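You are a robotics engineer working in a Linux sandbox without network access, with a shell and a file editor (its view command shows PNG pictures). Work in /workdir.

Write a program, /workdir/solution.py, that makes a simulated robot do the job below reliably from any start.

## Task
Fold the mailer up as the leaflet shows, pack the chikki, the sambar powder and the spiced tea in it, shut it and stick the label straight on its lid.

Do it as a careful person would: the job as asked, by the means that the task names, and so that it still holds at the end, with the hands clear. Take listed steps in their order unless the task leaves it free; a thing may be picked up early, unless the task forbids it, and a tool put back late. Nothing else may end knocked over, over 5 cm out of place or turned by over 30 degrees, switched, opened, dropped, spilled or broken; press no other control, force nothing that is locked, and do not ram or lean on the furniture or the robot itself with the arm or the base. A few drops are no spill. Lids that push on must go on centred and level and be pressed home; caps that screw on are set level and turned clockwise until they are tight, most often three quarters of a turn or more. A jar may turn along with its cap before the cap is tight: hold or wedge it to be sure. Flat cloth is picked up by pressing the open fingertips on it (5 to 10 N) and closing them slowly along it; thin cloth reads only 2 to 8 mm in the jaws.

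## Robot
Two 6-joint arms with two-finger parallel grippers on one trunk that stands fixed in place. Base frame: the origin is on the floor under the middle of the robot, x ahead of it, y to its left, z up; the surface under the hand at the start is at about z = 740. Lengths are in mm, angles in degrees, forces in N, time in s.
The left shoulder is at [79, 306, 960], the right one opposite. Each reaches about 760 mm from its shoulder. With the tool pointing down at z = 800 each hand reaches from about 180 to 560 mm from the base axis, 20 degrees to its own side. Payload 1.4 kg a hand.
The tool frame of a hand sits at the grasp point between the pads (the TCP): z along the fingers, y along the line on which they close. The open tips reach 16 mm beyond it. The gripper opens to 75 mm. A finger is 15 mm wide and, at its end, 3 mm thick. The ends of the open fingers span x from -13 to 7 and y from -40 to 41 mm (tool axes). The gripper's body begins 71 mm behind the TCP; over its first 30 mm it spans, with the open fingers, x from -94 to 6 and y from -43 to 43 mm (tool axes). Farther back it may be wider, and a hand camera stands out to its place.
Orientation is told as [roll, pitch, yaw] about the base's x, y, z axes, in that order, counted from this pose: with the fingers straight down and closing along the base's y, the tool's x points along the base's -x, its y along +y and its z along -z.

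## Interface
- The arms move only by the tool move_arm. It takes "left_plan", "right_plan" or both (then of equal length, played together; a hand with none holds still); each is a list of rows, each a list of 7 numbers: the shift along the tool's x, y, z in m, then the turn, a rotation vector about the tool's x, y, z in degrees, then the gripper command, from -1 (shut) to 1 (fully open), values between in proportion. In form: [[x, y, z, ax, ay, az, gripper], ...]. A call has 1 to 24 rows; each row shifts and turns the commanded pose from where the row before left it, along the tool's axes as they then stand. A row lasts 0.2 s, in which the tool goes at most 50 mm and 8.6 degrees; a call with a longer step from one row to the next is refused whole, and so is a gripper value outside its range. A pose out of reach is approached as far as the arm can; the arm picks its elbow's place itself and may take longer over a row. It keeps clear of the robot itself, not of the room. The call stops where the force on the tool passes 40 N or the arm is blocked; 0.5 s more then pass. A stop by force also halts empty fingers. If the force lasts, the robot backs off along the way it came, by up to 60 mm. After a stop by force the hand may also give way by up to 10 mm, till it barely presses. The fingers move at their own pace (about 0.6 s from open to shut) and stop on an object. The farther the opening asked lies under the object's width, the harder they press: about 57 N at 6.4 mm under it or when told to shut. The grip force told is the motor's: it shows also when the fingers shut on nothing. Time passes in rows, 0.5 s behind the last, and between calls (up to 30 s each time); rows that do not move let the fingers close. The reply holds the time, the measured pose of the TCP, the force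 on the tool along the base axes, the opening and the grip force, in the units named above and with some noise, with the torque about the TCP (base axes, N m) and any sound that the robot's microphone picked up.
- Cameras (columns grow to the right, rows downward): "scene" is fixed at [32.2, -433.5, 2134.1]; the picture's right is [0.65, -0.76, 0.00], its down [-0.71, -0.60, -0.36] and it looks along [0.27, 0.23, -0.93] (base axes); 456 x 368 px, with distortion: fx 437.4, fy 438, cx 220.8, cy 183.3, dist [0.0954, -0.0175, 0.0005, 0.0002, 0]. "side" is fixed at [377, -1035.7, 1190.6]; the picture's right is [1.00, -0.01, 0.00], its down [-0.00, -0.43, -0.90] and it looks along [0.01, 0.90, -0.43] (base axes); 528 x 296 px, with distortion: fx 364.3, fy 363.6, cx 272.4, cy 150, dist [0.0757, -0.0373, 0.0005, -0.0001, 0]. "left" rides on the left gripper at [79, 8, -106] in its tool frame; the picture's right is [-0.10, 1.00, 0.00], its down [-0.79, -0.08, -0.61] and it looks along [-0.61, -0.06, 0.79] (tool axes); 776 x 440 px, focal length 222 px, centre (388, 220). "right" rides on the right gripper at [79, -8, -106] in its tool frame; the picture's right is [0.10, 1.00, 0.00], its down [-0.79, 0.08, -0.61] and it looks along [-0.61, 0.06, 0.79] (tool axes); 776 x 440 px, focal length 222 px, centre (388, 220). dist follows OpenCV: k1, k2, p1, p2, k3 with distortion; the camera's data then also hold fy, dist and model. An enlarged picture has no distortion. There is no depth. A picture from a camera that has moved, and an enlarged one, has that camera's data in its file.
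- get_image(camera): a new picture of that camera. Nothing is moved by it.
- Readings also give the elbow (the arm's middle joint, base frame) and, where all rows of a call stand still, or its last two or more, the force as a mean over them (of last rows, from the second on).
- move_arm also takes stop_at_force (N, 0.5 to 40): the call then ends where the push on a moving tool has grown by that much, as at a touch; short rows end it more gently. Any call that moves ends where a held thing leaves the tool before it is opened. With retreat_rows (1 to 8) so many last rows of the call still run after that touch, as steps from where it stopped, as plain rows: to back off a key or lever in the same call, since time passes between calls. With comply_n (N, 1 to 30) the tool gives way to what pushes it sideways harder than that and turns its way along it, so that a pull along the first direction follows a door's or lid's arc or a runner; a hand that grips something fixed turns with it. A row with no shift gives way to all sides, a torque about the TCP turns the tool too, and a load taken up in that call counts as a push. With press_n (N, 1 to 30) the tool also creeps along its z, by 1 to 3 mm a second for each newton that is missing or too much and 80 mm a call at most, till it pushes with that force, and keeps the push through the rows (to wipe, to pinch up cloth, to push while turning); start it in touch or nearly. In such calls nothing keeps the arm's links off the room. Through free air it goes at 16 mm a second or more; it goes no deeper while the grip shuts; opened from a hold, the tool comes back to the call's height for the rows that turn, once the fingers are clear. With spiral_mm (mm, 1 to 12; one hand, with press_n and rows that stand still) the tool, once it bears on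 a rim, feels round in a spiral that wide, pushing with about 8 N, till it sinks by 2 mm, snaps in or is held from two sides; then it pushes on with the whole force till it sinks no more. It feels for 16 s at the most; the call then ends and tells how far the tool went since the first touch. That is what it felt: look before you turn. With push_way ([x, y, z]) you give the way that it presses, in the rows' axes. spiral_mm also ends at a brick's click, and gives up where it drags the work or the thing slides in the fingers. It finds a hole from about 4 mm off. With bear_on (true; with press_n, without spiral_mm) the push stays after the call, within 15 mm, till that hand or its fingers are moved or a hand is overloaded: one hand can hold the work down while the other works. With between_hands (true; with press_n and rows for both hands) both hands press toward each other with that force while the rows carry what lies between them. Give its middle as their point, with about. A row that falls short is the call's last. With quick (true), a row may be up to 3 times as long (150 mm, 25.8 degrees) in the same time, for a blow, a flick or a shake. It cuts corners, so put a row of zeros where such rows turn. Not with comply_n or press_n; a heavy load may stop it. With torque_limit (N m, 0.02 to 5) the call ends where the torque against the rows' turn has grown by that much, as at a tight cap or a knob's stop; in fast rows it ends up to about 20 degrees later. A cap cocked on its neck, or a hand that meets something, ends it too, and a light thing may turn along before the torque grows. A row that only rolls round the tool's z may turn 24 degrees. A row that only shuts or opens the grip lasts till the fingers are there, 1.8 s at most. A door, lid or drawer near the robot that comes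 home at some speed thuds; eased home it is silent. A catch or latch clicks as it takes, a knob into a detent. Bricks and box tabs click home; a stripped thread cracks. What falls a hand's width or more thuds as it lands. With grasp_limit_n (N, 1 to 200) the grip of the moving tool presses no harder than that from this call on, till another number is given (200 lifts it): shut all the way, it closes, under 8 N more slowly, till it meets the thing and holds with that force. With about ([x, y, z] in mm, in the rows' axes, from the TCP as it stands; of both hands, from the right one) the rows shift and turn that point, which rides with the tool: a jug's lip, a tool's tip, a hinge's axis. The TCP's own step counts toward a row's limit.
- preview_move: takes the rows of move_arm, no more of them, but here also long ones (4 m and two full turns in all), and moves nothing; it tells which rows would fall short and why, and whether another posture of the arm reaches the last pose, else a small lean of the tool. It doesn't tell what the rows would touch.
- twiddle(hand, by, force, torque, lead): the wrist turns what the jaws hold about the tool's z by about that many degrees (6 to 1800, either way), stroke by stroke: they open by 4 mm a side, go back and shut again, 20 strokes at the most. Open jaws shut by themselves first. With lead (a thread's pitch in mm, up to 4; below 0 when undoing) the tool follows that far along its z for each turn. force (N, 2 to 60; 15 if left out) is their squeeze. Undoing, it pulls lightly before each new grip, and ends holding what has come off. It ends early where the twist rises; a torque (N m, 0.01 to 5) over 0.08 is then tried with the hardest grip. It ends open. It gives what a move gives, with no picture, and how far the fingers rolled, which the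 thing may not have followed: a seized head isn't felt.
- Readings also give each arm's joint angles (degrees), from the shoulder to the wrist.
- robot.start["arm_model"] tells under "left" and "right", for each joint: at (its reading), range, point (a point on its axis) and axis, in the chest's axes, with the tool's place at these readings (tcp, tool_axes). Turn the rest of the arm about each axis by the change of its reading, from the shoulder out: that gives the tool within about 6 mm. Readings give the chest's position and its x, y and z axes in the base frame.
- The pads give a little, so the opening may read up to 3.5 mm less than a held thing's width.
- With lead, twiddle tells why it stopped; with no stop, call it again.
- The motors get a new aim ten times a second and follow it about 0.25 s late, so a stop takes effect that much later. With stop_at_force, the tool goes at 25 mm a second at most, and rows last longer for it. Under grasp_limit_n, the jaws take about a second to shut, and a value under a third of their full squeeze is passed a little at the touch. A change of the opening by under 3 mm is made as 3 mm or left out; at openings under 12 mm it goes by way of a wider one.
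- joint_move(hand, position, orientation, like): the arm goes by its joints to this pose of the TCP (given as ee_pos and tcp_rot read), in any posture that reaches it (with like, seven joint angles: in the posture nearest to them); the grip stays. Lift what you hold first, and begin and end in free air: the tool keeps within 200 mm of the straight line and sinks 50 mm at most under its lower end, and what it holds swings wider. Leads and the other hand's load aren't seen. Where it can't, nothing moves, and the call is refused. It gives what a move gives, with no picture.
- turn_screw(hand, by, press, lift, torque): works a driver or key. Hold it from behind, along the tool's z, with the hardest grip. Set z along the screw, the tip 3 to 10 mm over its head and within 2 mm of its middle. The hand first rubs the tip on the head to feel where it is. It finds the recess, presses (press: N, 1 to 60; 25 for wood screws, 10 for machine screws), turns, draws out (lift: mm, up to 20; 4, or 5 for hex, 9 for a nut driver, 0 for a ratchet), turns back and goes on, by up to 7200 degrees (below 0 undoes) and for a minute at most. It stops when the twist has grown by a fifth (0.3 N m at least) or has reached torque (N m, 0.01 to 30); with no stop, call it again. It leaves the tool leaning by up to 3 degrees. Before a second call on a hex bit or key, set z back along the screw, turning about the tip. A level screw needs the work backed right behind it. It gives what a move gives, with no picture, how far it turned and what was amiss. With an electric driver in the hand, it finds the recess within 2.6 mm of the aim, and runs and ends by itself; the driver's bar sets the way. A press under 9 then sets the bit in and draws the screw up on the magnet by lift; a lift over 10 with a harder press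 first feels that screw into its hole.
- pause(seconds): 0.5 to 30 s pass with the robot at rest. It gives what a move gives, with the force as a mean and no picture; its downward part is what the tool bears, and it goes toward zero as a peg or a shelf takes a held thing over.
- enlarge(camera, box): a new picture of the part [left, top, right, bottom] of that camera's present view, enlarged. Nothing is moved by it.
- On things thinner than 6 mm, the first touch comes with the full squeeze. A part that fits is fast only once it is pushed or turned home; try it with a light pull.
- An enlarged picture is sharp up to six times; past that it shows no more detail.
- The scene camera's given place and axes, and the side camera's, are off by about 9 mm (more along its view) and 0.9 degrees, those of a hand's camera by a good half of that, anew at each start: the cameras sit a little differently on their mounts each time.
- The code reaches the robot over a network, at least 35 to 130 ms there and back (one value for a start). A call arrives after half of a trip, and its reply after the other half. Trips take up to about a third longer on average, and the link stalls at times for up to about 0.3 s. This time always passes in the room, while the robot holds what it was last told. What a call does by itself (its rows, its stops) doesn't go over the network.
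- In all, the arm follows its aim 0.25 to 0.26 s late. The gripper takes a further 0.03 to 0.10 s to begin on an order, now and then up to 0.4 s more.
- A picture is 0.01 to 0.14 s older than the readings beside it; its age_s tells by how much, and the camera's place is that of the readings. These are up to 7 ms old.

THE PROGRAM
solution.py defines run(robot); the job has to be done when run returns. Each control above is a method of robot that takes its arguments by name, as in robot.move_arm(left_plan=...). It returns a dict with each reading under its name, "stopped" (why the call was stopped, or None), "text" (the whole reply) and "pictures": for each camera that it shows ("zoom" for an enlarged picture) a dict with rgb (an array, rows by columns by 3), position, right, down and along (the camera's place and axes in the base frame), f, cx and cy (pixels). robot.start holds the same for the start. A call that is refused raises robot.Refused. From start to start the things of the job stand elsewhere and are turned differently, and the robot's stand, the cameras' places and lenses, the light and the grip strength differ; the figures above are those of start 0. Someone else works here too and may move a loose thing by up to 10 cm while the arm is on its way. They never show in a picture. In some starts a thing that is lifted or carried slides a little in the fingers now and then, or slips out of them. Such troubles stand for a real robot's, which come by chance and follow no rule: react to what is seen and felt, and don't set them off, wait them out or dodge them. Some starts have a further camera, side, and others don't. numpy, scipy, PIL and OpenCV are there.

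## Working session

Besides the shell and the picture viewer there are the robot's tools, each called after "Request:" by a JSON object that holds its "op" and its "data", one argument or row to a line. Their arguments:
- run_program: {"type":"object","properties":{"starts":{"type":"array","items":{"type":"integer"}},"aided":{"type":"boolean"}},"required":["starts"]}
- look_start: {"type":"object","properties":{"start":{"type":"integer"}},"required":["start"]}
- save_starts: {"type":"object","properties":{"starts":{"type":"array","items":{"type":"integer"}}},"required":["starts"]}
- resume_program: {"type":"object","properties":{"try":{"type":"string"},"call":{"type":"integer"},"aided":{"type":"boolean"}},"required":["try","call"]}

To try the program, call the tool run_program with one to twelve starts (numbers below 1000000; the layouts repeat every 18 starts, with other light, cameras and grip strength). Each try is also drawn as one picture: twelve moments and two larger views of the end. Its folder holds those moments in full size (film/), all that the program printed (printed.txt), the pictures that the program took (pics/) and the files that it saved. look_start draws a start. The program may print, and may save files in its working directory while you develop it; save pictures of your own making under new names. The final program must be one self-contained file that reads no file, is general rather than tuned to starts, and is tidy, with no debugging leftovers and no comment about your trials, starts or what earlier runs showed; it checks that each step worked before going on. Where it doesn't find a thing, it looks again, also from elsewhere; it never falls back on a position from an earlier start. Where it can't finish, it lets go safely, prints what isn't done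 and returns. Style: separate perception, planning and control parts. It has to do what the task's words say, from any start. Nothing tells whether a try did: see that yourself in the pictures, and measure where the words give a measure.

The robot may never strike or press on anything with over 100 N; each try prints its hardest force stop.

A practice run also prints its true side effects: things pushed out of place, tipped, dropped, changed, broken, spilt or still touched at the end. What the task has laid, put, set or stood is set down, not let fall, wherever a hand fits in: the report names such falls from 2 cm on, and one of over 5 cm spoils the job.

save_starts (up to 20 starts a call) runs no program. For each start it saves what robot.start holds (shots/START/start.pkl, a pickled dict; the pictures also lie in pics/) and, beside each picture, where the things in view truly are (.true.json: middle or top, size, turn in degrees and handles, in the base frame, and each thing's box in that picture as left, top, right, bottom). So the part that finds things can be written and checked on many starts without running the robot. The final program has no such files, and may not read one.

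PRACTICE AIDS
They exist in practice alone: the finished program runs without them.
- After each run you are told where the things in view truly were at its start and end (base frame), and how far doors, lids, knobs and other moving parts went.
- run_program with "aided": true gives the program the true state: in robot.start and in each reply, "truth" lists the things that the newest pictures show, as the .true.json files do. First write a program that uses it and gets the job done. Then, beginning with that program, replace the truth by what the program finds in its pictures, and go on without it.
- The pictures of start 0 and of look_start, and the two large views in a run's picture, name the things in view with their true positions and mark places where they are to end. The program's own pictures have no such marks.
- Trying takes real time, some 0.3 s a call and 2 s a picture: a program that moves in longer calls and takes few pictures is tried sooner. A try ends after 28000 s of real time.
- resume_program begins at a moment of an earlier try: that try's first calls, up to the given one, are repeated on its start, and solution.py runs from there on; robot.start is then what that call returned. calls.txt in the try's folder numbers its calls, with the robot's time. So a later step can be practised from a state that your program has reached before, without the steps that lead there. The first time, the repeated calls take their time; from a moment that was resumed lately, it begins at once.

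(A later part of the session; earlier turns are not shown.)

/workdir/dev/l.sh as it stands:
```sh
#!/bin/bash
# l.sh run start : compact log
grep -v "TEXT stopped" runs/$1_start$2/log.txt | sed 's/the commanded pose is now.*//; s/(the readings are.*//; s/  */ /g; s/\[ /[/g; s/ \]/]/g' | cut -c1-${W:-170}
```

```bash
cd /workdir; dev/l.sh 090 13 | awk '/^==/{on=($5!="raise_side")} on||/^==/' | grep -v "go L \[-1[01].\.. [0-9]\|park\|\[1[08].\.. -8\|75.7 -8" | cut -c1-150
```

```text
== #279 t546 cpu1 roll_side R
 choose Roll R 1.25 20 
 #280 go L [-34.8 -14.1 40.4] e [-1. 0.4 0.1] trim [-0.7 0.3 0.4] F [0.7 2.1 -1.3] g0.0 front=85 fe-=84 i+=16 back=58 be-=70 fe+=85 o+=46 be+=70
 choose EarGrip L 0.99 (30,-1) 
 #282 look L True q0.74/313 d [-1.5 1.4 -1.3] E(415 17 -89) T(409 28 -87 t0) 
 #285 grip 1.9
 #288 look R True q0.58/298 d [-1.2 -14.2 -0.9] E(417 16 -86) T(415 26 -85 t1) 
 #292 go R [55.1 -8. 87.3] e [3.7 -0.9 -2.2] trim [-2.3 1.5 1.5] F [3.4 -2.5 1.4] g60.2 i+=43 t+=33
 #293 go R [50.8 -8. 70.9] e [-2.1 -0.3 1.6] trim [-1.3 1.7 0.7] F [2.6 -1.4 2.4] g60.2 t+=50
 #294 go R [52.3 -8. 54.2] e [2.6 -0.6 -4.] trim [-1.3 1.7 2.7] F [3.6 -4.2 3.1] g49.1 i+=44 t+=73
 #295 go R [58.1 -8. 39.1] e [1.9 -1.8 -2.] trim [-1.3 1.7 3.7] F [0.6 -2.7 2.3] g41.6 t+=89
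 #296 go R [68.4 -8. 27.3] e [0.6 -2.7 4.1] trim [-1.3 1.7 3.7] F [2.5 -3.5 3.3] g31.1 i+=57 t+=92
 #297 go R [78. -8. 21.5] e [1.9 -1.1 9.5] trim [-1.3 1.7 3.7] F [0.9 -2.3 4.8] g21.3 i+=70
 #298 go R [94.8 -8. 22.6] e [-0.1 -0.7 9.9] trim [-1.3 1.7 3.7] F [-1.9 1.4 2.2] g8.6/50 i+=109 t+=71
 #299 go R [94.8 -10.4 28.8] e [-0.5 0.6 3.8] trim [-1.3 1.7 3.7] F [0.2 1. 0.7] g9.2/8 
 #300 go R [94.8 -10.4 28.8] e [-0.4 -0.2 2.7] trim [-1.3 1.7 3.7] F [0.6 0.6 5.9] g9.2/8 
 #301 go R [94.8 -10.4 28.8] e [-0.4 -1. 1.5] trim [-1.3 1.7 3.7] F [-0.1 1.4 10.7] g9.2/9 i+=104 t+=77
#302 TEXT heard: click, click
 #302 go R [94.8 -10.4 28.8] e [0.6 -1.9 0.1] trim [-1.3 1.7 3.7] F [-0.6 1.6 13.6] g9.2/9 i+=100 t+=80
 #304 go R [94.7 -37.8 109.] e [-1.1 1.9 4.4] trim [-1.3 1.7 3.7] F [1.3 0.1 -1.9] g31.3 
 #305 look R True q0.68/234 d [0.7 0.2 0.2] E(418 17 -87) T(413 29 -86 t0) fe+=89/90 be+=89/90 o+=89/90 t+=82/80 i+=98/99
 -> E(418 17 -87) T(413 29 -86 t0) front=88/84 back=88/87 lid=-29/-29 fe+=89/90 be+=89/90 w+=8/10 o+=89/90 t+=82/80 i+=98/99 fe-=85/84 be-=73/71 i-=18
== #305 t585 cpu3 raise_side L
== #326 t617 cpu5 roll_side L
 choose Roll L 1.28 20 
 #327 go R [94.8 -52. 98.9] e [0.3 1.8 0.7] trim [-1.5 1.4 0.8] F [-1.6 1.9 -1.4] g30.8 o-=44
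 choose WallGrip R 1.23 (15,-12) 
 #329 look R True q0.62/284 d [0.8 -2.6 1.4] E(422 13 -85) T(418 28 -83 t0) 
 #330 go R [94.8 -20.3 70.9] e [2.3 -0.9 -1.] trim [-1.8 0.7 0.8] F [1.5 -1.6 0.6] g30.8 
 #331 go R [94.8 -12. 40.] e [-0.7 0.9 0.5] trim [-1.5 0.2 0.5] F [1.1 -3.1 1.1] g30.8 
 #332 go R [94.8 -12. 40.] e [-1. 1.4 -0.8] trim [-1.5 0.2 0.5] F [-0.9 1. -0.6] g8.6/50 
 #332 grip 8.6
 #333 go R [94.8 -12. 40.] e [-0.2 -0.1 -2.5] trim [-1.5 0.2 0.5] F [-0.8 0.1 11.9] g8.6/50 
 #335 look L True q0.59/244 d [-1.6 2. -0.1] E(422 13 -85) T(418 27 -83 t0) 
 #336 go L [-182. -8. 84.1] e [0.7 -2.9 -0.9] trim [-0.6 2.3 0.7] F [-0.7 3.5 -1.3] g60.2 
 #337 go L [-105.5 -8. 111.2] e [0.2 0.3 -1.1] trim [-0.7 2.1 1.3] F [-1.4 0.9 -1.7] g60.2 fe-=88 be-=88 o-=80 t-=2 i-=21
 #339 go L [-55.1 -8. 87.3] e [-4.1 0.6 -3.4] trim [2. 1.2 3.4] F [-3.4 -5.6 2.5] g60.2 t-=32 i-=43
 #340 go L [-50.8 -8. 70.9] e [1.5 0.9 2.] trim [1.3 0.8 2.4] F [-1.5 -1.5 2.] g60.2 t-=48
 #341 go L [-52.3 -8. 54.2] e [-2.3 0.9 -2.7] trim [1.3 0.8 3.8] F [-2.2 -3.7 1.8] g48.9 t-=70 i-=46
 #342 go L [-58.1 -8. 39.1] e [-2.1 -1.1 -3.1] trim [1.3 0.8 5.3] F [-1.5 0. 2.1] g41.9 t-=90
 #343 go L [-68.4 -8. 27.3] e [-1. -1.1 4.1] trim [1.3 0.8 5.3] F [-2. -1. 3.9] g32.1 t-=98 i-=50
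 #344 go L [-78. -8. 21.5] e [-2. -0.6 7.4] trim [1.3 0.8 5.3] F [-2.3 -1.5 5.8] g20.5 t-=89 i-=75
 #345 go L [-94.7 -8. 22.6] e [-1.3 -0.7 7.2] trim [1.3 0.8 5.3] F [-0.7 0.4 1.] g8.4/50 t-=71 i-=109
 #346 go L [-94.7 -9.5 24.5] e [-1. 0.3 5.2] trim [1.3 0.8 5.3] F [-0.6 0.7 1.1] g9.2/8 
 #347 go L [-94.7 -9.5 24.5] e [-2. -0. 5.3] trim [1.3 0.8 5.3] F [1.2 2.6 7.8] g9.2/8 
 #348 go L [-94.7 -9.5 24.5] e [-1.9 -0.9 4.8] trim [1.3 0.8 5.3] F [0.2 0.8 10.3] g9.2/8 t-=76 i-=104
#349 TEXT heard: click, click
 #349 go L [-94.7 -9.5 24.5] e [-2. -1.5 3.] trim [1.3 0.8 5.3] F [-0.3 1.3 14.1] g9.2/10 t-=81 i-=99
 #351 go L [-94.7 -36.8 104.7] e [3.5 1.3 6.6] trim [1.3 0.8 5.3] F [0.5 1.6 -1.7] g31.3 
 #352 look L True q0.73/185 d [2. -1.8 -0.3] E(422 14 -85) T(418 27 -83 t0) fe-=89/90 be-=89/90 o-=90/90 t-=82/81 i-=98/98
 -> E(422 14 -85) T(418 27 -83 t0) front=90/89 back=89/87 lid=-30/-29 fe+=89/90 be+=89/90 w+=10/10 o+=90/90 t+=82/79 i+=99/101 fe-=89/90 be-=89/90 o-=
END #352 t655 cpu7 E(422 14 -85) T(418 27 -83 t0) front=90/89 back=89/87 lid=-30/-29 fe+=89/90 be+=89/90 w+=10/10 o+=90/90 t+=82/79 i+=99/101 fe-=89/9
```

```bash
cd /workdir && ls parts dev && wc -l parts/* && cat build.sh && cat dev/x_rest.py && cat parts/70_job*
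```

```text
dev:
W.pkl
base0.py
cal1.py
cal2.py
cal3.py
cal4.py
ck.py
dry.py
e1.py
e2.py
ed.py
exp_common.py
h.py
kin.py
l.sh
lag.py
last.sh
levers.py
log.py
mk.sh
mkstart.py
mont.py
off.py
off2.py
op.sh
ops.py
ops_old.py
p1.py
p2.py
p3.py
p4.py
places.py
rep.py
rolls.py
s10.py
sh.sh
state.py
stiff.py
t1.py
t10.py
t11.py
t12.py
t13.py
t14.py
t15.py
t2.py
t3.py
t4.py
t5.py
t6.py
t7.py
t8.py
t9.py
t_scene.py
truth.py
viz.py
x_block.py
x_body.py
x_go.py
x_rest.py
x_roll.py
x_var.py

parts:
10_geometry.py
15_mailer.py
20_kinematics.py
25_shapes.py
30_camera.py
32_sketch.py
34_belief.py
36_things.py
38_scene.py
40_room.py
42_aims.py
44_manoeuvres.py
46_layout.py
50_control.py
55_crew.py
60_things.py
62_walls.py
64_lid.py
70_job.py
   118 parts/10_geometry.py
    77 parts/15_mailer.py
   126 parts/20_kinematics.py
    49 parts/25_shapes.py
   104 parts/30_camera.py
   101 parts/32_sketch.py
   161 parts/34_belief.py
   186 parts/36_things.py
   218 parts/38_scene.py
   118 parts/40_room.py
   152 parts/42_aims.py
   574 parts/44_manoeuvres.py
   190 parts/46_layout.py
   141 parts/50_control.py
   300 parts/55_crew.py
   203 parts/60_things.py
   233 parts/62_walls.py
   157 parts/64_lid.py
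    99 parts/70_job.py
  3307 total
#!/bin/bash
# usage: build.sh [extra files appended]
cd /workdir; cat parts/*.py "$@" > solution.py; python3 -c "import ast;ast.parse(open('solution.py').read())"

def rest_from(k):
    def f(crew):
        todo=list(STEPS)[k:]
        try:
            while todo: STEPS[todo[0]](crew); todo.pop(0)
        except Unfinished as w: print('Failed',w)
        crew.stand_clear()
    return f


# ============================================================================
# The job, in the leaflet's order
# ============================================================================

def fold(crew, what, name, wanted, enough, action, *arguments):
    """Repeats an action till a crease stands at the wanted angle."""
    crew.ensure(what, lambda: crew.angles[name] > wanted, lambda: action(crew, *arguments), 3,
                lambda: crew.angles[name] > enough)


def find_everything(crew):
    crew.ensure("finding the things", lambda: crew.scene.surveyed, lambda: survey(crew), 2)


def fold_front_and_back(crew):
    move_for(crew, foresee_front_and_back(*crew.hands), 0.1)
    for side in SIDES:
        fold(crew, "starting a side wall", ("inner", side), 7, 4, start_panel, ("inner", side))
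    fold(crew, "starting the front wall", "front", 8, 5, start_panel, "front")
    fold(crew, "folding the front wall", "front", 82.5, 70, fold_front)
    fold(crew, "starting the back wall", "back", 9, 6, start_panel, "back")
    fold(crew, "folding the back wall", "back", 62, 54, fold_back)


def fold_ears(crew):
    move_for(crew, foresee_sides(*crew.hands, crew.angles), 0.3)
    for hand in (crew.right, crew.left):
        for name in ears(-hand.sign):
            fold(crew, "folding an ear", name, 62, 54, fold_ear, hand, name)


def fold_sides(crew):
    def loose():
        return [hand for hand in (crew.right, crew.left) if not rolled(crew.angles, -hand.sign)]

    def roll():
        hand = loose()[0]
        fold(crew, "raising a side wall", ("outer", -hand.sign), 35, 25, raise_side, hand)
        roll_side(crew, hand)
        if crew.doubts and not loose():
            crew.release(crew.other(hand))
            crew.inspect(crew.other(hand), seated(hand.sign), 4)

    crew.ensure("rolling the side walls", lambda: not loose(), roll, 7)


def pack_cartons(crew):
    scene = crew.scene
    crew.depth = 50
    move_for(crew, foresee_lid(*crew.hands, crew.angles), 0.1)
    for name in BERTHS:
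        def packed():
            block = scene.cartons.get(name)
            if block and (np.abs(crew.local(block.frame)[:2, 3]) < (85, 50)).all():
                scene.packed[name] = Block(shifted(crew.local(scene.cartons.pop(name).frame), EZ * CARD), block.size)
            return name in scene.packed

        def targets(_):
            return berths(name, scene.cartons[name].size, scene.packed.values())

        crew.ensure(f"packing the {name}", packed, lambda: move_carton(crew, name, targets, in_box=True), 8)


def close_lid(crew):
    fold(crew, "raising the lid", "lid", -10, -20, raise_lid)
    for hand in (crew.right, crew.left):
        fold(crew, "folding a wing", ("wing", -hand.sign), 45, 25, fold_wing, hand)
        fold(crew, "folding a wing on", ("wing", -hand.sign), 85, 80, roll_wing, hand)
    fold(crew, "folding the flap", "flap", 52, 42, fold_flap)
    fold(crew, "shutting the lid", "lid", 83, 80, shut_lid)


def label_lid(crew):
    crew.scene.label_margin = 0
    crew.ensure("sticking the label on", lambda: crew.scene.label is not None, lambda: stick_label(crew), 2)
    skew = wrap(heading(crew.scene.label[:, 0]), 180)
    if abs(skew) > 5:
        raise Unfinished(f"the label is {abs(skew):.0f} degrees askew")


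STEPS = {"find the things": find_everything, "fold the front and back walls": fold_front_and_back,
         "fold the ears": fold_ears, "fold the side walls": fold_sides, "pack the cartons": pack_cartons,
         "shut the lid": close_lid, "stick the label straight on the lid": label_lid}


def run(robot):
    crew, left_to_do = Crew(robot), list(STEPS)
    try:
        while left_to_do:
            STEPS[left_to_do[0]](crew)
            left_to_do.pop(0)
    except Unfinished as what:
        print(f"Failed: {what}. Not done: {'; '.join(left_to_do)}.")
    if crew.carry is not None:
        crew.carry.variant = (*crew.carry.variant[:4], crew.carry.source)
        crew.attempt("putting a carton back", lambda: set_down(crew, in_box=False))
    crew.stand_clear()
```

```bash
cd /workdir && cat parts/62_walls* 
```

```text
# ============================================================================
# Control: folding the walls
# ============================================================================

def rolled(angles, side):
    return angles["outer", side] > 82 and sum(angles[name] for name in strip(side)) > 255


def seated(side):
    return {**dict(zip(strip(side), (90, 82, 98))), **dict.fromkeys(ears(side), 89)}


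def sprung(side):
    """The shape of a rolled side wall whose tabs haven't held."""
    return dict(zip(strip(side) + ears(side), (51, 44, 63, 85, 72)))


def start_panel(crew, name):
    """Bends a flat panel so far that a finger gets at it."""
    lever = crew.engage(make_room(crew, *[Lever(hand, crew.angles, name) for hand in crew.hands]))
    hand, aim, wide, tight, force = lever.hand, lever.aim, lever.span + 8, lever.span - 14, 20
    crew.approach(hand, lambda: aim(0, wide, wide, up=30))
    for squeeze in (14, 15, 17):
        crew.go(hand, aim(0, wide, wide, up=10), gain=vec(0.7, 0.7, 0))
        crew.go(hand, aim(0, wide, wide), aim(0, wide, wide, 6, pinning=0), aim(0, wide, wide, force, pinning=0.6), step=4)
        crew.go(hand, *[aim(0, lever.span, tight, force, pinning=0.7, pull=3)] * 6, grasp_limit_n=squeeze)
        if abs(hand.gap - lever.span + 0.5) < 3.5 or squeeze > 16:
            break
        crew.insist(hand, aim(0, lever.span, hand.gap + 4, 6), aim(0, wide, wide, up=4), step=20)
        lever.rest, force = lever.rest + 0.7, force + 2  # the pinning finger has slid, or the other one has stuck
    require(hand.gap > lever.span - 8, "the fingers shut on nothing")
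    span, tilts, hand.trim = hand.gap, np.linspace(0, lever.top, int(lever.top / 3) + 2)[1:], np.zeros(3)
    shares = np.interp(tilts, (30, 45), (1, 0.85))
    way = [aim(tilt, span, tight, force * share, pull=lever.pull * share) for tilt, share in zip(tilts, shares)]
    crew.strain(hand, aim(0, span, tight, force, pinning=0.8, pull=lever.pull), *way)
    crew.wait(lever.hold)
    tilt, free = lever.top / 2 + 4, min(hand.gap + 10, 75)
    crew.go(hand, aim(tilt, span, tight, force, pull=lever.pull / 2), aim(tilt, span, free, 0.7 * force),
            aim(tilt, span, free, 6), step=20, may_stop=True)
    crew.insist(hand, aim(tilt, span, free, up=8), aim(0, span, free, up=60), step=20)
    expected = dict.fromkeys([name] + ["base"] * (name == "back"), 0.3 * (lever.top - 7))
    crew.scene.expect({lever.panel.parent: 0} if name[0] == "inner" else {}, 1, 5)
    crew.inspect(hand, expected, 7, crew.short_of(expected))


def fold_front(crew):
    hand, angles = crew.right, crew.angles
    holder = Press(crew.left, angles, [(x, 85, CARD) for x in (-20, -50)], ["table"] + NAMES,
                   [stance(180, lean) for lean in (-40, -30, -20)], 75)
    push = crew.engage(make_room(crew, PushOver(hand, angles)), holder)

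    def at_edge(drive=0, load=0.0, out=0, up=0):
        return push.aim(angles["front"], min(push.WIDTH * sind(angles["front"]), 22), drive, load, out, up)

    def driving(angle):
        over = np.interp(angle, (50, 90), (min(push.WIDTH * sind(start), 22), 18))
        return push.aim(angle, over, np.interp(angle, (10, 30, 60, 90), (6, 4, 1, 0)))

    crew.approach(hand, lambda: at_edge(out=14, up=40))
    start = angles["front"]
    crew.go(hand, at_edge(out=12, up=10), gain=0.8)
    crew.go(hand, at_edge(out=12), at_edge(out=12).pressing(2), step=5)
    if start < 40:
        crew.go(hand, at_edge().but(push=(0, 3, -2)), at_edge(5, 0.3), step=4)
    stops = [start] + [angle for angle in (30, 50, 70, 90, 108, 122, 133, 142) if angle > start + 5] + [push.TOP] * 3
    for a, b in zip(stops, stops[1:]):
        crew.go(hand, *map(driving, np.linspace(a, b, 5)[1:]), gain=0.6)
    crew.wait(5)
    crew.ease_off(hand, *[push.aim(90 + (push.TOP - 90) * part, 18, 0, part) for part in np.linspace(1, 0, 5)])
    crew.go(hand, push.aim(80, 18, 0, 0), push.aim(80, 18, 0, 0, up=50))
    crew.scene.expect({("front ear", side): -10 for side in SIDES}, 8)
    expected = {"front": spring_back(push.TOP)}
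    crew.inspect(hand, expected, 6, crew.short_of(expected))


def fold_back(crew):
    scene, angles = crew.scene, crew.angles
    lift = make_room(crew, *[LiftBack(hand, angles) for hand in crew.hands])
    hand, bias = lift.hand, 0.0
    crew.engage(lift, Straddle(crew.other(hand), angles), 16)

    def lead(start, end, slant, load=1.0, gain=0.7):
        """Leads the wall to a shape, sees with the other hand's camera how far it falls short, and tells that."""
        nonlocal bias
        aims = [lift.aim(shape, slant, 0, load) for shape in np.linspace(start, end, 5)[1:]]
        blocked = crew.strain(hand, *aims)
        require(hand.gap > 1, "the wing has slipped out")
        if blocked:
            return 0
        back, lid = (placed(name, lift.shape(*end))[:3, 2] for name in ("back", "lid"))
        twist = turn_of(crew.local(hand.tcp)[:3, :3] @ aims[-1].rotation.T)[0]
        felt = end[0] + np.degrees((crew.miss(hand, aims[-1]) - lid * np.radians(twist) * 48) @ back / 62.7)
        scene.expect_lid(felt + bias, end[0] + end[1] + twist, {lift.wing: end[2], "front": 93, "base": 0})
        if scene.look(crew.other(hand)):
            bias = angles["back"] - felt
        hand.trim = (hand.trim + gain * back * np.radians(end[0] - angles["back"]) * 62.7).clip(-18, 18)
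        return end[0] - angles["back"]

    scene.expect({name: angles[name] for name in ("back", "lid")}, 5)
    crew.approach(hand, lambda: lift.ready(55).moved(EZ * 10))
    crew.go(hand, lift.ready(44), gain=0.8)
    crew.go(hand, lift.ready(), gain=0.8)
    now, slant = (angles["back"], angles["lid"], lift.FOLD), lift.variant[0]
    for index, shapes in enumerate(lift.lifts):
        if index:
            crew.wait(2)
            hand.trim *= 0.3
            lead(now, (spring_back(now[0]) + 2, now[1] / 2, lift.FOLD), slant, 0.2, 0)
            now, hand.trim = (angles["back"] - 2, angles["lid"], lift.FOLD), np.zeros(3)
            slants = np.r_[slant, np.linspace(slant, lift.variant[index], 5), lift.variant[index]]
            crew.go(hand, *[lift.aim(now, each, 14, 0) for each in slants])
        slant = lift.variant[index]
        crew.grip(hand, lift.aim(now, slant, 0, 0), rows=3)
        for shape in shapes:
            short, now = lead(now, shape, slant), shape
    if short > 3:
        lead(now, now, slant)
    crew.wait(5)
    way = np.linspace((*now, 1), (*lift.END, 0), 8)[1:]
    crew.ease_off(hand, *[lift.aim(each[:3], slant, 0, each[3]) for each in way])
    crew.insist(hand, *[lift.aim(lift.END, slant, 34, 0)] * 3, lift.aim(lift.END, slant, 34, 0, 50))
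    scene.expect({lift.wing: 10, "front": crew.before["front"]}, 6)
    crew.inspect(hand, {"back": lift.END[0] - 4, "lid": lift.END[1]})


def fold_ear(crew, hand, name):
    side, angles = -hand.sign, crew.angles
    holder = Press(crew.other(hand), angles, [(-side * 140, y, CARD) for y in (-40, 0, 40)], ["table"] + strip(-side))
    fold = crew.engage(make_room(crew, EarFold(hand, angles, name)), holder)
    top = fold.variant[2]

    def bent(angle, gap=0, out=0):
        return fold.aim(gap, out, fold.shape(angle))

    crew.approach(hand, lambda: fold.ready(26, 50))
    crew.go(hand, fold.ready(26, 35), gain=0.8)
    crew.go(hand, fold.ready(26), gain=0.5, step=20)
    crew.grip(hand, fold.ready(0), rows=3)
    crew.go(hand, *map(bent, np.linspace(fold.start(), top, 22)[1:]), turn=7)
    require(hand.gap > 1, "the ear has slipped out")
    axis = placed(fold.wall, fold.shape(0))[:3, :3] @ PANELS[name].axis
    lag = turn_of(bent(top).rotation @ crew.local(hand.tcp)[:3, :3].T) @ axis
    if np.linalg.norm(crew.miss(hand, bent(top))) < 8:
        crew.go(hand, *[bent(top + lag.clip(0, 6))] * 3)
    crew.wait(4)
    rest = spring_back(top) + 2
    crew.go(hand, *map(bent, np.linspace(top, rest, 9)[1:]), turn=7)
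    crew.insist(hand, *[bent(rest, 22)] * 3, bent(rest, 22, 50))
    crew.inspect(hand, {name: rest}, 5)


def side_holder(crew, hand, rolling):
    """How the other hand holds the mailer while this one works on its side wall."""
    other, side, angles = crew.other(hand), -hand.sign, crew.angles
    if rolled(angles, -side):
        return WallGrip(other, angles), 12
    if rolling:
        return EarGrip(other, angles, ("back ear", -side)), 8
    return Press(other, angles, [(-side * x, y, CARD) for x in (10, 40) for y in (-15, 15)], ["table", "base"]), 17


def raise_side(crew, hand):
    scoop = crew.engage(make_room(crew, Scoop(hand, crew.angles)), *side_holder(crew, hand, False))

    def way(a, b):
        return [scoop.aim(scoop.shape(*each)) for each in np.linspace(a, b, 5)[1:]]

    crew.approach(hand, lambda: scoop.under(255, 40))
    low = np.clip(30 * sind(crew.angles["inner", scoop.side]) - 1.5, 2.5, 6)  # half way between table and card
    crew.go(hand, scoop.under(245, 12), gain=0.8)
    crew.go(hand, scoop.under(240, low), gain=0.6)
    deepest, held = scoop.under(218, low), scoop.aim(scoop.shape(*scoop.WAY[0]))
    crew.go(hand, deepest.but(push=-EX * scoop.side), step=6)
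    crew.go(hand, *[deepest.toward(held, part) for part in (0.25, 0.5, 0.75)])
    crew.grip(hand, held, rows=3)
    for a, b in zip(scoop.WAY, scoop.WAY[1:]):
        crew.go(hand, *way(a, b), gain=0.5, step=20)
    require(hand.gap > 1, "the wall has slipped out")
    crew.wait(3)
    crew.go(hand, *way(scoop.WAY[-1], scoop.END), step=20)
    rest = scoop.shape(*scoop.END)
    crew.insist(hand, *[scoop.aim(rest, 25)] * 3, scoop.aim(rest, 25, 45))
    crew.inspect(hand, rest, 7)


def roll_side(crew, hand):
    roll = crew.engage(make_room(crew, Roll(hand, crew.angles)), *side_holder(crew, hand, True))
    crew.approach(hand, lambda: roll.ready(25))
    crew.keep_upright(crew.other(hand))
    crew.go(hand, roll.ready(12), gain=0.8)
    clicks, way = crew.motion.clicks, roll.way()
    crew.doubts[roll.side] = sprung(roll.side)
    for each in way[:-1]:
        gain = 0.5 if each[0] < 110 else vec(0, 0, 0.5 * (each[0] < 140))
        stop = crew.insist(hand, roll.aim(*each), gain=gain, step=10)
        require(not stop, stop)
    shut = roll.aim(*way[-1]).on_point((0, 0, 16)).but(gap=0).pressing(0)
    for up in (4, 9):
        crew.insist(hand, *[shut.moved(EZ * up)] * 4)
        if hand.gap < 11:
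            break
        crew.insist(hand, *[shut.moved(EZ * 9).but(gap=hand.gap + 6)] * 2)  # the tabs have jammed on the base
    require(5 < hand.gap < 11, "the wall isn't between the fingers")
    draw_tabs_in(crew, hand, shut.moved(crew.miss(hand, shut) * (0, 1, 1) - hand.trim * (0, 1, 1)), clicks)
    crew.withdraw(hand, 80)
    crew.inspect(hand, seated(roll.side), 4)
    for force in (13, 22):
        if crew.motion.clicks < clicks + 2 and rolled(crew.angles, roll.side):
            seat_side(crew, hand, force)
    if crew.motion.clicks > clicks:
        del crew.doubts[roll.side]


def draw_tabs_in(crew, hand, shut, clicks):
    """The fingers hold the rolled wall lightly and slide down on it, which takes its inner side along."""
    crew.insist(hand, *[shut.pressing(2)] * 4, grasp_limit_n=7)
    height = crew.miss(hand, shut)[2]
    for force in (8, 13, 17, 21, 25):
        if crew.motion.clicks < clicks + 2 and crew.miss(hand, shut)[2] > height - 6:
            crew.insist(hand, *[shut.pressing(force)] * 2)
    crew.wait(2)


def seat_side(crew, hand, force):
    """Presses a rolled wall down, so that its tabs click home."""
    side = -hand.sign
    press = Press(hand, crew.angles, [(side * (WALL_X - 1), -10, WALL_TOP)], walls(side))
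    crew.choose(press, crew.other(hand).balls())
    crew.take_hold(press, force)
    crew.release(hand)
    crew.inspect(hand, seated(side), 4)
```

```bash
cd /workdir && cat parts/55_crew* parts/50_control*
```

```text
# ============================================================================
# Control: what the two hands do in any step
# ============================================================================

VIEWS = [(310, 150, 0), (360, 300, 18), (400, 130, 25), (300, 400, 5)]  # x, y and pitch of the hands for an overview


class Trouble(Exception):
    """Something in a step didn't go as planned."""


class Unfinished(Exception):
    """A step couldn't be done."""


def require(condition, trouble):
    if not condition:
        raise Trouble(trouble)


class Crew:
    """The two hands at the mailer. Their aims are given in its frame."""

    def __init__(self, robot):
        self.robot, self.motion = robot, Motion(robot)
        self.left, self.right = self.hands = self.motion.hands
        self.scene = Scene(robot, self.hands)
        self.frame, self.angles = self.scene.frame, self.scene.angles
        self.before, self.guesses = {}, []  # the mailer's shape before the present manoeuvre, and some that it may leave
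        self.place = self.needed = None  # where the mailer is to lie, and the balls of the arms at work there
        self.depth = 95  # how far behind the table's edge it has to lie
        self.immovable = set()  # the cartons that couldn't be moved aside
        self.carry = None  # the manoeuvre of a hand that holds a carton
        self.doubts = self.scene.doubts

    def other(self, hand):
        return self.right if hand is self.left else self.left

    def local(self, thing):
        """A pose or an aim of the base frame in the mailer's."""
        return thing.into(inverse(self.frame)) if isinstance(thing, Aim) else inverse(self.frame) @ thing

    def here(self, hand):
        """The aim that a hand stands at, without its push."""
        return self.local(hand.aim).moved(-hand.trim).pressing(0)

    def miss(self, hand, aim):
        return apply(self.local(hand.tcp), aim.on) - aim.place

    def wait(self, seconds):
        self.motion.take(self.robot.pause(seconds=seconds))

    # ---- moving

    def go(self, hand, *aims, gain=0.0, may_stop=False, **options):
        """Goes through some aims; a share of what the last is missed by is made up for from then on."""
        way = [aim.moved(hand.trim).into(self.frame) for aim in aims]
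        gap = arm_gap(self.other(hand).balls(), np.array([hand.balls_at(aim) for aim in way[::-3]]))
        require(may_stop or gap > -5, "the arms would meet")
        stop = self.motion.go(hand, way, **options)
        require(may_stop or not stop, stop)
        hand.trim = (hand.trim - gain * self.miss(hand, aims[-1])).clip(-16, 16) * (not stop)
        return stop

    def strain(self, hand, *aims):
        """As go; but it is no trouble if the arm can't give all of the push. Tells whether it couldn't."""
        stop = self.go(hand, *aims, may_stop=True)
        require(not stop or "blocked" in stop, stop)
        return bool(stop)

    def insist(self, hand, *aims, **options):
        """As go; but where the fingers only lose touch with something, it starts again. Tells of other stops."""
        for _ in range(3):
            trim = hand.trim
            stop = self.go(hand, *aims, may_stop=True, **options)
            if not stop or "left the tool" not in stop:
                return stop
            hand.trim = trim
        return None

    def ease_off(self, hand, *aims, **options):
        """Goes back through some aims, and on the way stops making up for what was missed."""
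        trim, hand.trim = hand.trim, np.zeros(3)
        self.go(hand, *[aim.moved(trim * part) for aim, part in zip(aims, np.linspace(1, 0, len(aims)))], **options)

    def together(self, ways, step=20, turn=5):
        """Both hands go through as many aims each, in step."""
        rows, last = {hand: [] for hand in ways}, {hand: hand.aim for hand in ways}
        for goals in zip(*ways.values()):
            goals = {hand: goal.moved(hand.trim).into(self.frame) for hand, goal in zip(ways, goals)}
            count = max(len(spaced(last[hand], [goal], step, turn)) for hand, goal in goals.items())
            for hand, goal in goals.items():
                rows[hand] += [last[hand].toward(goal, (i + 1) / count) for i in range(count)]
            last = goals
        stop = self.motion.play(rows)
        require(not stop, stop)

    def grip(self, hand, aim, least=1.0, rows=4, **options):
        """Shuts the fingers, which must stop on something."""
        self.go(hand, *[aim] * rows, **options)
        require(hand.gap > least, "the fingers shut on nothing")

    def swing(self, hand, aim, make_way=True):
        """Goes to an aim through free air, round whatever is in the way."""
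        self.release(hand)
        goal, other = aim.into(self.frame), self.other(hand)
        if make_way:
            self.make_way(other, hand.balls_at(goal))
        room = Room(self.frame, self.angles, self.scene.blocks(), other.balls())
        way, _ = route(room, hand.errors, hand.aim_q, hand.errors.reading_for(goal.tcp)[0],
                       max(goal.gap, hand.gap), hand.load)
        hand.trim = np.zeros(3)
        options = {"grasp_limit_n": 200} if hand.load is None else {}
        stop = self.motion.travel(hand, way, goal, **options) or self.motion.resync(hand)
        require(not stop, stop)

    def make_way(self, hand, balls):
        if hand.hold is None and arm_gap(hand.balls(), balls) < 40:
            self.park(hand, balls)

    def park(self, hand, balls=None):
        """Takes a hand to its own side of the mailer, from where its camera sees it, and clear of some balls."""
        x, y = self.frame[:2, 3]
        room = Room(self.frame, self.angles, self.scene.blocks(), self.other(hand).balls() if balls is None else balls)
        aims = [Aim((np.clip(x - 10, 320, 400), hand.sign * (np.clip(hand.sign * y + 230, 200, 400) + out), 875 + up),
                    rot(EX * hand.sign * -15) @ stance(90 * hand.sign), hand.aim.gap)
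                for out, up in ((0, 0), (60, 30), (130, 50), (220, 60), (300, 60))]
        self.swing(hand, self.local(max(aims, key=lambda aim: min(room.gap(hand.balls_at(aim)), 45))), make_way=False)

    # ---- looking

    def look(self, hand, guesses=()):
        require(self.scene.look(hand, guesses) is not False, "the mailer isn't where it was")

    def approach(self, hand, aim):
        """Swings to an aim, given as a function, and looks; again if what it depends on has moved."""
        for _ in range(3):
            goal = aim().into(self.frame)
            self.swing(hand, aim())
            self.look(hand)
            if np.linalg.norm(aim().into(self.frame).place - goal.place) < 15:
                return
        raise Trouble("the mailer keeps moving")

    def inspect(self, hand, expected, spread=8, failures=()):
        """Looks at what a manoeuvre has done to some creases; from farther off too if they don't show.

        failures: other angles that it may have left.
        """
        self.scene.expect(expected, spread)
        self.motion.resync(hand)
        if not self.scene.look(hand, failures) or min(map(self.scene.belief.spread, expected)) > 0.6 * spread:
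            self.park(hand)
            self.look(hand, failures)

    def short_of(self, expected):
        """Shapes that the present manoeuvre leaves if it does nothing, too little or too much."""
        return between(self.before, expected, (0, 0.35, 0.7, 1.3))

    def overview(self, x, y, pitch):
        """Shots of both cameras from high above the table."""
        for hand in self.hands:
            goal = Aim((x, hand.sign * y, 988), rot(EY * -pitch) @ FINGERS_DOWN, 75 if hand.load is None else 0)
            self.swing(hand, self.local(goal), make_way=False)
        return [self.scene.snap(hand) for hand in self.hands]

    # ---- holding the mailer

    def choose(self, manoeuvre, other_arm=None):
        ease = manoeuvre.choose(self.frame, self.scene.blocks(), other_arm)
        require(ease > -0.7, "there is no room for the hand")
        return ease

    def engage(self, manoeuvre, holder=None, force=17, other_arm=None):
        """Readies a manoeuvre: its hand is freed, and the other one holds the mailer or keeps out of the way."""
        self.choose(manoeuvre, other_arm)
        self.release(manoeuvre.hand)
        other, sweep, shapes = self.other(manoeuvre.hand), manoeuvre.sweep(self.frame), manoeuvre.shapes()
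        self.before, self.guesses = dict(self.angles), between(self.angles, shapes[-1], np.linspace(0, 1, 7))
        if holder is None:
            self.release(other)
            self.make_way(other, sweep)
        elif not self.still_holds(holder, sweep, shapes):
            self.release(other)
            holder.changes = shapes
            self.choose(holder, sweep)
            self.take_hold(holder, force)
        return manoeuvre

    def still_holds(self, holder, sweep, shapes):
        """Whether a hand holds the mailer in this way already, and can stay through a manoeuvre."""
        hand = holder.hand
        rooms = [Room(self.frame, {**self.angles, **shape}, (), sweep, holder.touched) for shape in shapes]
        return (type(hand.hold) is type(holder) and hand.hold.touched == holder.touched
                and all(min(room.eases(hand.balls(), holder.working).values()) > 0.5 for room in rooms))

    def take_hold(self, holder, force):
        take = {Press: self.press, Straddle: self.straddle, EarGrip: self.hold_ear, WallGrip: self.hold_wall}
        take[type(holder)](holder.hand, holder, force)
        holder.hand.hold = holder

    def press(self, hand, press, force):
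        aim = press.aim()
        if aim.place[2] > 10:
            self.approach(hand, lambda: aim.backed(35))
        else:
            self.swing(hand, aim.backed(35))
        self.go(hand, aim.moved(EZ * 8), gain=0.8)
        self.go(hand, aim, aim.pressing(force), step=4)

    def straddle(self, hand, straddle, force):
        self.approach(hand, lambda: straddle.aim(-45, 115, 75))
        self.go(hand, straddle.aim(-45, 40, 75), step=30)
        self.go(hand, straddle.aim(-50, 8, 75), straddle.aim(-52, 0, 75, 3), step=8)
        self.go(hand, straddle.aim(-57, 0, 30, 3), *[straddle.aim(-59, 0, 0, 3)] * 3, straddle.aim(-59, 0, 0, force),
                step=15)
        require(hand.gap > 1, "the fingers shut on nothing")
        self.scene.expect({"base": 0}, 1, 6)

    def hold_ear(self, hand, grip, force):
        self.approach(hand, lambda: grip.aim(22, 50))
        self.go(hand, grip.aim(22, 30), gain=0.8)
        self.go(hand, grip.aim(22), gain=0.5)
        self.grip(hand, grip.aim(0))
        way = zip(np.linspace(self.angles[grip.wall], grip.UPRIGHT, 6), np.linspace(3, force, 6))
        self.go(hand, *[grip.aim(0, 0, {grip.wall: angle}).pressing(share) for angle, share in way])
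        self.scene.expect({grip.wall: grip.UPRIGHT}, 4)

    def keep_upright(self, hand):
        """If a hand holds an ear, turns it till the other hand's camera shows that ear's wall upright."""
        grip = hand.hold
        for _ in range(3 * isinstance(grip, EarGrip)):
            off = grip.UPRIGHT - self.angles[grip.wall]
            if abs(off) < 1.3:
                return
            self.go(hand, self.local(hand.aim).moved(-hand.trim).into(PANELS[grip.wall].bend(off)))
            self.scene.expect({grip.wall: grip.UPRIGHT}, 3, 1)
            self.look(self.other(hand))

    def hold_wall(self, hand, grip, force):
        self.approach(hand, lambda: grip.aim(32, 50))
        self.go(hand, grip.aim(32, 32), gain=0.8)
        self.go(hand, grip.aim(32), gain=0.5)
        self.grip(hand, grip.aim(0), 5)
        self.go(hand, grip.aim(0).pressing(force))

    def release(self, hand):
        if hand.hold is not None:
            self.withdraw(hand, hand.hold.leeway)

    def withdraw(self, hand, distance):
        """Ends a hand's push, lets go of the mailer if it grips it, and draws back along its fingers."""
        aim, hand.hold = self.here(hand), None
        way = [aim]
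        if hand.load is None and 1 < hand.gap < 70 and (hand.gap < 15 or hand.gap > aim.gap + 0.8):
            aim = aim.but(gap=min(hand.gap + 22, 75))
            way += [aim] * 3
        self.insist(hand, *way, aim.moved(EZ * 2), aim.moved(EZ * 5), aim.moved(EZ * 5).backed(distance))

    # ---- checking

    def attempt(self, what, action):
        try:
            action()
        except Trouble as trouble:
            print(f"{what}: {trouble}")
            self.recover()

    def ensure(self, what, done, action, tries=3, enough=None):
        """Acts till a step is seen to be done. If it never is, goes on only if what was reached is enough."""
        for _ in range(tries):
            if done():
                return
            self.attempt(what, action)
        if not (enough or done)():
            raise Unfinished(what)

    def stand_clear(self):
        """Takes both hands off whatever they touch, and to the sides."""
        for hand in sorted(self.hands, key=lambda each: each.hold is not None):
            room = Room(self.frame, self.angles, self.scene.blocks())
            if hand.hold is not None or room.gap(hand.balls()) < 12:
                self.withdraw(hand, 70)
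        for hand in self.hands:
            try:
                self.park(hand)
            except Trouble:
                self.withdraw(hand, 50)

    def recover(self):
        """Stands clear, and looks at the mailer afresh."""
        self.stand_clear()
        self.scene.belief.loosen(10, 4, 8)
        if not all([self.scene.look(hand, self.guesses) for hand in self.hands]):
            try:
                self.scene.seek_mailer(self.overview(*VIEWS[0]), self.scene.belief.values[3] + np.r_[-60:61:4], 200)
            except Trouble:
                self.stand_clear()
# ============================================================================
# Control: the arms
# ============================================================================

def spaced(start, aims, step, turn):
    """The way through some aims, cut into rows of at most this step and turn."""
    rows = []
    for goal in aims:
        change = difference(start.tcp, goal.tcp)
        count = max(np.linalg.norm(change[:3]) / step, np.linalg.norm(change[3:]) / turn,
                    np.linalg.norm(goal.push - start.push) / 2.5, abs(goal.gap - start.gap) / max(step, 8), 0.1)
        count = int(np.ceil(count))
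        rows += [start.toward(goal, (i + 1) / count) for i in range(count)]
        start = goal
    return rows


class Hand:
    """One arm: what it reads, what it was told, and where its fingers truly are."""

    FRICTION = vec(0.15, 0.4, 0.35, 0.2, 0.22, 0.15)  # how far each joint trails its command
    STIFFNESS = vec(80, 80, 80, 11, 11, 11) * 1000 * np.pi / 180  # N mm a degree

    def __init__(self, name, start):
        self.name, self.sign = name, 1 if name == "left" else -1
        self.linkage = Linkage(start["arm_model"][name], np.array(start["chest position"]))
        self.read(start)
        self.errors = Errors(self.linkage, inverse(self.reading) @ camera_pose(start["pictures"][name]))
        self.restart(self.gap)
        self.trim = np.zeros(3)  # added to its aims, against what it was found to miss them by
        self.hold = self.load = None  # how it holds the mailer; points of what it carries, in the tool's frame

    def read(self, reply):
        self.reading = read_pose(reply[self.name + "_ee_pos"], reply[self.name + "_tcp_rot"])
        self.q = self.linkage.solve(self.reading)[0]
        self.force = np.array(reply[self.name + "_wrist_force"])
        self.gap = reply[self.name + "_finger_gap"]

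    def restart(self, gap):
        """Takes the measured pose as the commanded one."""
        tcp = self.tcp
        self.aim = Aim(tcp[:3, 3], tcp[:3, :3], gap, (0, 0, 0))
        self.command, self.aim_q, self.lead, self.behind = self.reading, self.q, np.zeros(6), False

    def rebase(self):
        """Puts the aim where the standing command truly leads, after the errors have been estimated anew."""
        tcp = self.errors.true_tcp(self.aim_q)
        self.aim = self.aim.but(place=apply(tcp, self.aim.on), rotation=tcp[:3, :3])

    @property
    def tcp(self):
        return self.errors.true_tcp(self.q)

    def camera(self):
        return self.tcp @ self.errors.true_mount()

    def balls(self):
        return arm_balls(self.errors, self.q, self.gap)

    def balls_at(self, aim):
        return arm_balls(self.errors, self.errors.reading_for(aim.tcp)[0], aim.gap)

    def margin(self, aim):
        return self.errors.reading_for(aim.tcp)[1]

    def row(self, aim):
        """The row that reaches an aim: each joint leads by its friction and by its share of the push."""
        q = self.linkage.within_range(self.errors.reading_for(aim.tcp)[0], aim.on)
        self.lead = np.clip(self.lead + 3 * (q - self.aim_q), -self.FRICTION, self.FRICTION)
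        _, points, axes = self.linkage.chain(q)
        strain = np.cross(axes, aim.place - points) @ aim.push / self.STIFFNESS
        limits = self.linkage.LIMITS
        command = self.linkage.forward(np.clip(q + self.lead + strain, limits[:, 0] + 0.7, limits[:, 1] - 0.7))
        step = difference(self.command, command)
        excess = max(np.linalg.norm(step[:3]) / 49, np.linalg.norm(step[3:]) / 8.4, 1)
        step, self.behind = step / excess, excess > 1
        self.command, self.aim, self.aim_q = self.command @ nudge(step), aim, q
        return [*(step[:3] / 1000).tolist(), *step[3:].tolist(), float(np.clip(aim.gap / 37.5 - 1, -1, 1))]


class Motion:
    """Moves the hands along ways given as aims in the base frame."""

    def __init__(self, robot):
        self.robot = robot
        self.left, self.right = Hand("left", robot.start), Hand("right", robot.start)
        self.hands = (self.left, self.right)
        self.reply, self.clicks = robot.start, 0

    def take(self, reply):
        for hand in self.hands:
            hand.read(reply)
        self.clicks += sum(line.count("click") for line in reply["text"].splitlines() if "heard" in line)
        self.reply = reply
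        return reply

    def play(self, ways, **options):
        """Plays rows for one hand or both; tells why it stopped, if it did."""
        length = max(len(way) for way in ways.values())
        for start in range(0, length, 24):
            plans = {}
            for hand, way in ways.items():
                rows = (way + [way[-1]] * length)[start:min(length, start + 24)]
                plans[hand.name + "_plan"] = [hand.row(aim) for aim in rows]
            reply = self.take(self.robot.move_arm(**plans, **options))
            if reply["stopped"] or "now the measured one" in reply["text"]:
                self.start_over(self.hands if reply["stopped"] else ways, ways)
                return reply["stopped"] or "a pose was out of reach"
        if any(hand.behind for hand in ways):
            return self.play({hand: [hand.aim] * 3 for hand in ways}, **options)
        return None

    def start_over(self, stopped, moving):
        """After a stop the commands are the measured poses; an idle hand that holds the mailer pushes again."""
        holding = {hand: hand.aim for hand in stopped if hand.hold is not None and hand not in moving}
        for hand in stopped:
            hand.restart(hand.aim.gap)
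        if holding and not any(hand.hold for hand in moving):
            self.play({hand: spaced(hand.aim, [aim], 20, 5) for hand, aim in holding.items()})

    def go(self, hand, aims, step=35, turn=6, **options):
        return self.play({hand: spaced(hand.aim, aims, step, turn)}, **options)

    def travel(self, hand, postures, aim, **options):
        """Goes through these postures by the joints, so that the wrist never meets its stops, and ends at an aim."""
        frames = [hand.errors.true_tcp(q) for q in joint_way([hand.aim_q] + postures, 10)[:-1]]
        gaps = np.interp(np.linspace(0, 1, len(frames)), (0.3, 0.7), (hand.aim.gap, aim.gap))
        way = [Aim(frame[:3, 3], frame[:3, :3], gap, (0, 0, 0)) for frame, gap in zip(frames, gaps)]
        return self.go(hand, way + [aim], 45, 8, **options)

    def resync(self, hand):
        """Where the robot has led a hand off its way, takes it to the commanded pose; it must be in free air."""
        off = difference(hand.reading, hand.command)
        if np.linalg.norm(off[:3]) > 9 or np.linalg.norm(off[3:]) > 4:
            try:
                self.take(self.robot.joint_move(hand=hand.name, position=hand.command[:3, 3].tolist(),
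                                                orientation=[float(a) for a in told_angles(hand.command)]))
            except self.robot.Refused:
                hand.restart(hand.aim.gap)
                return "the arm doesn't get to its aim"
        return self.reply["stopped"]
```

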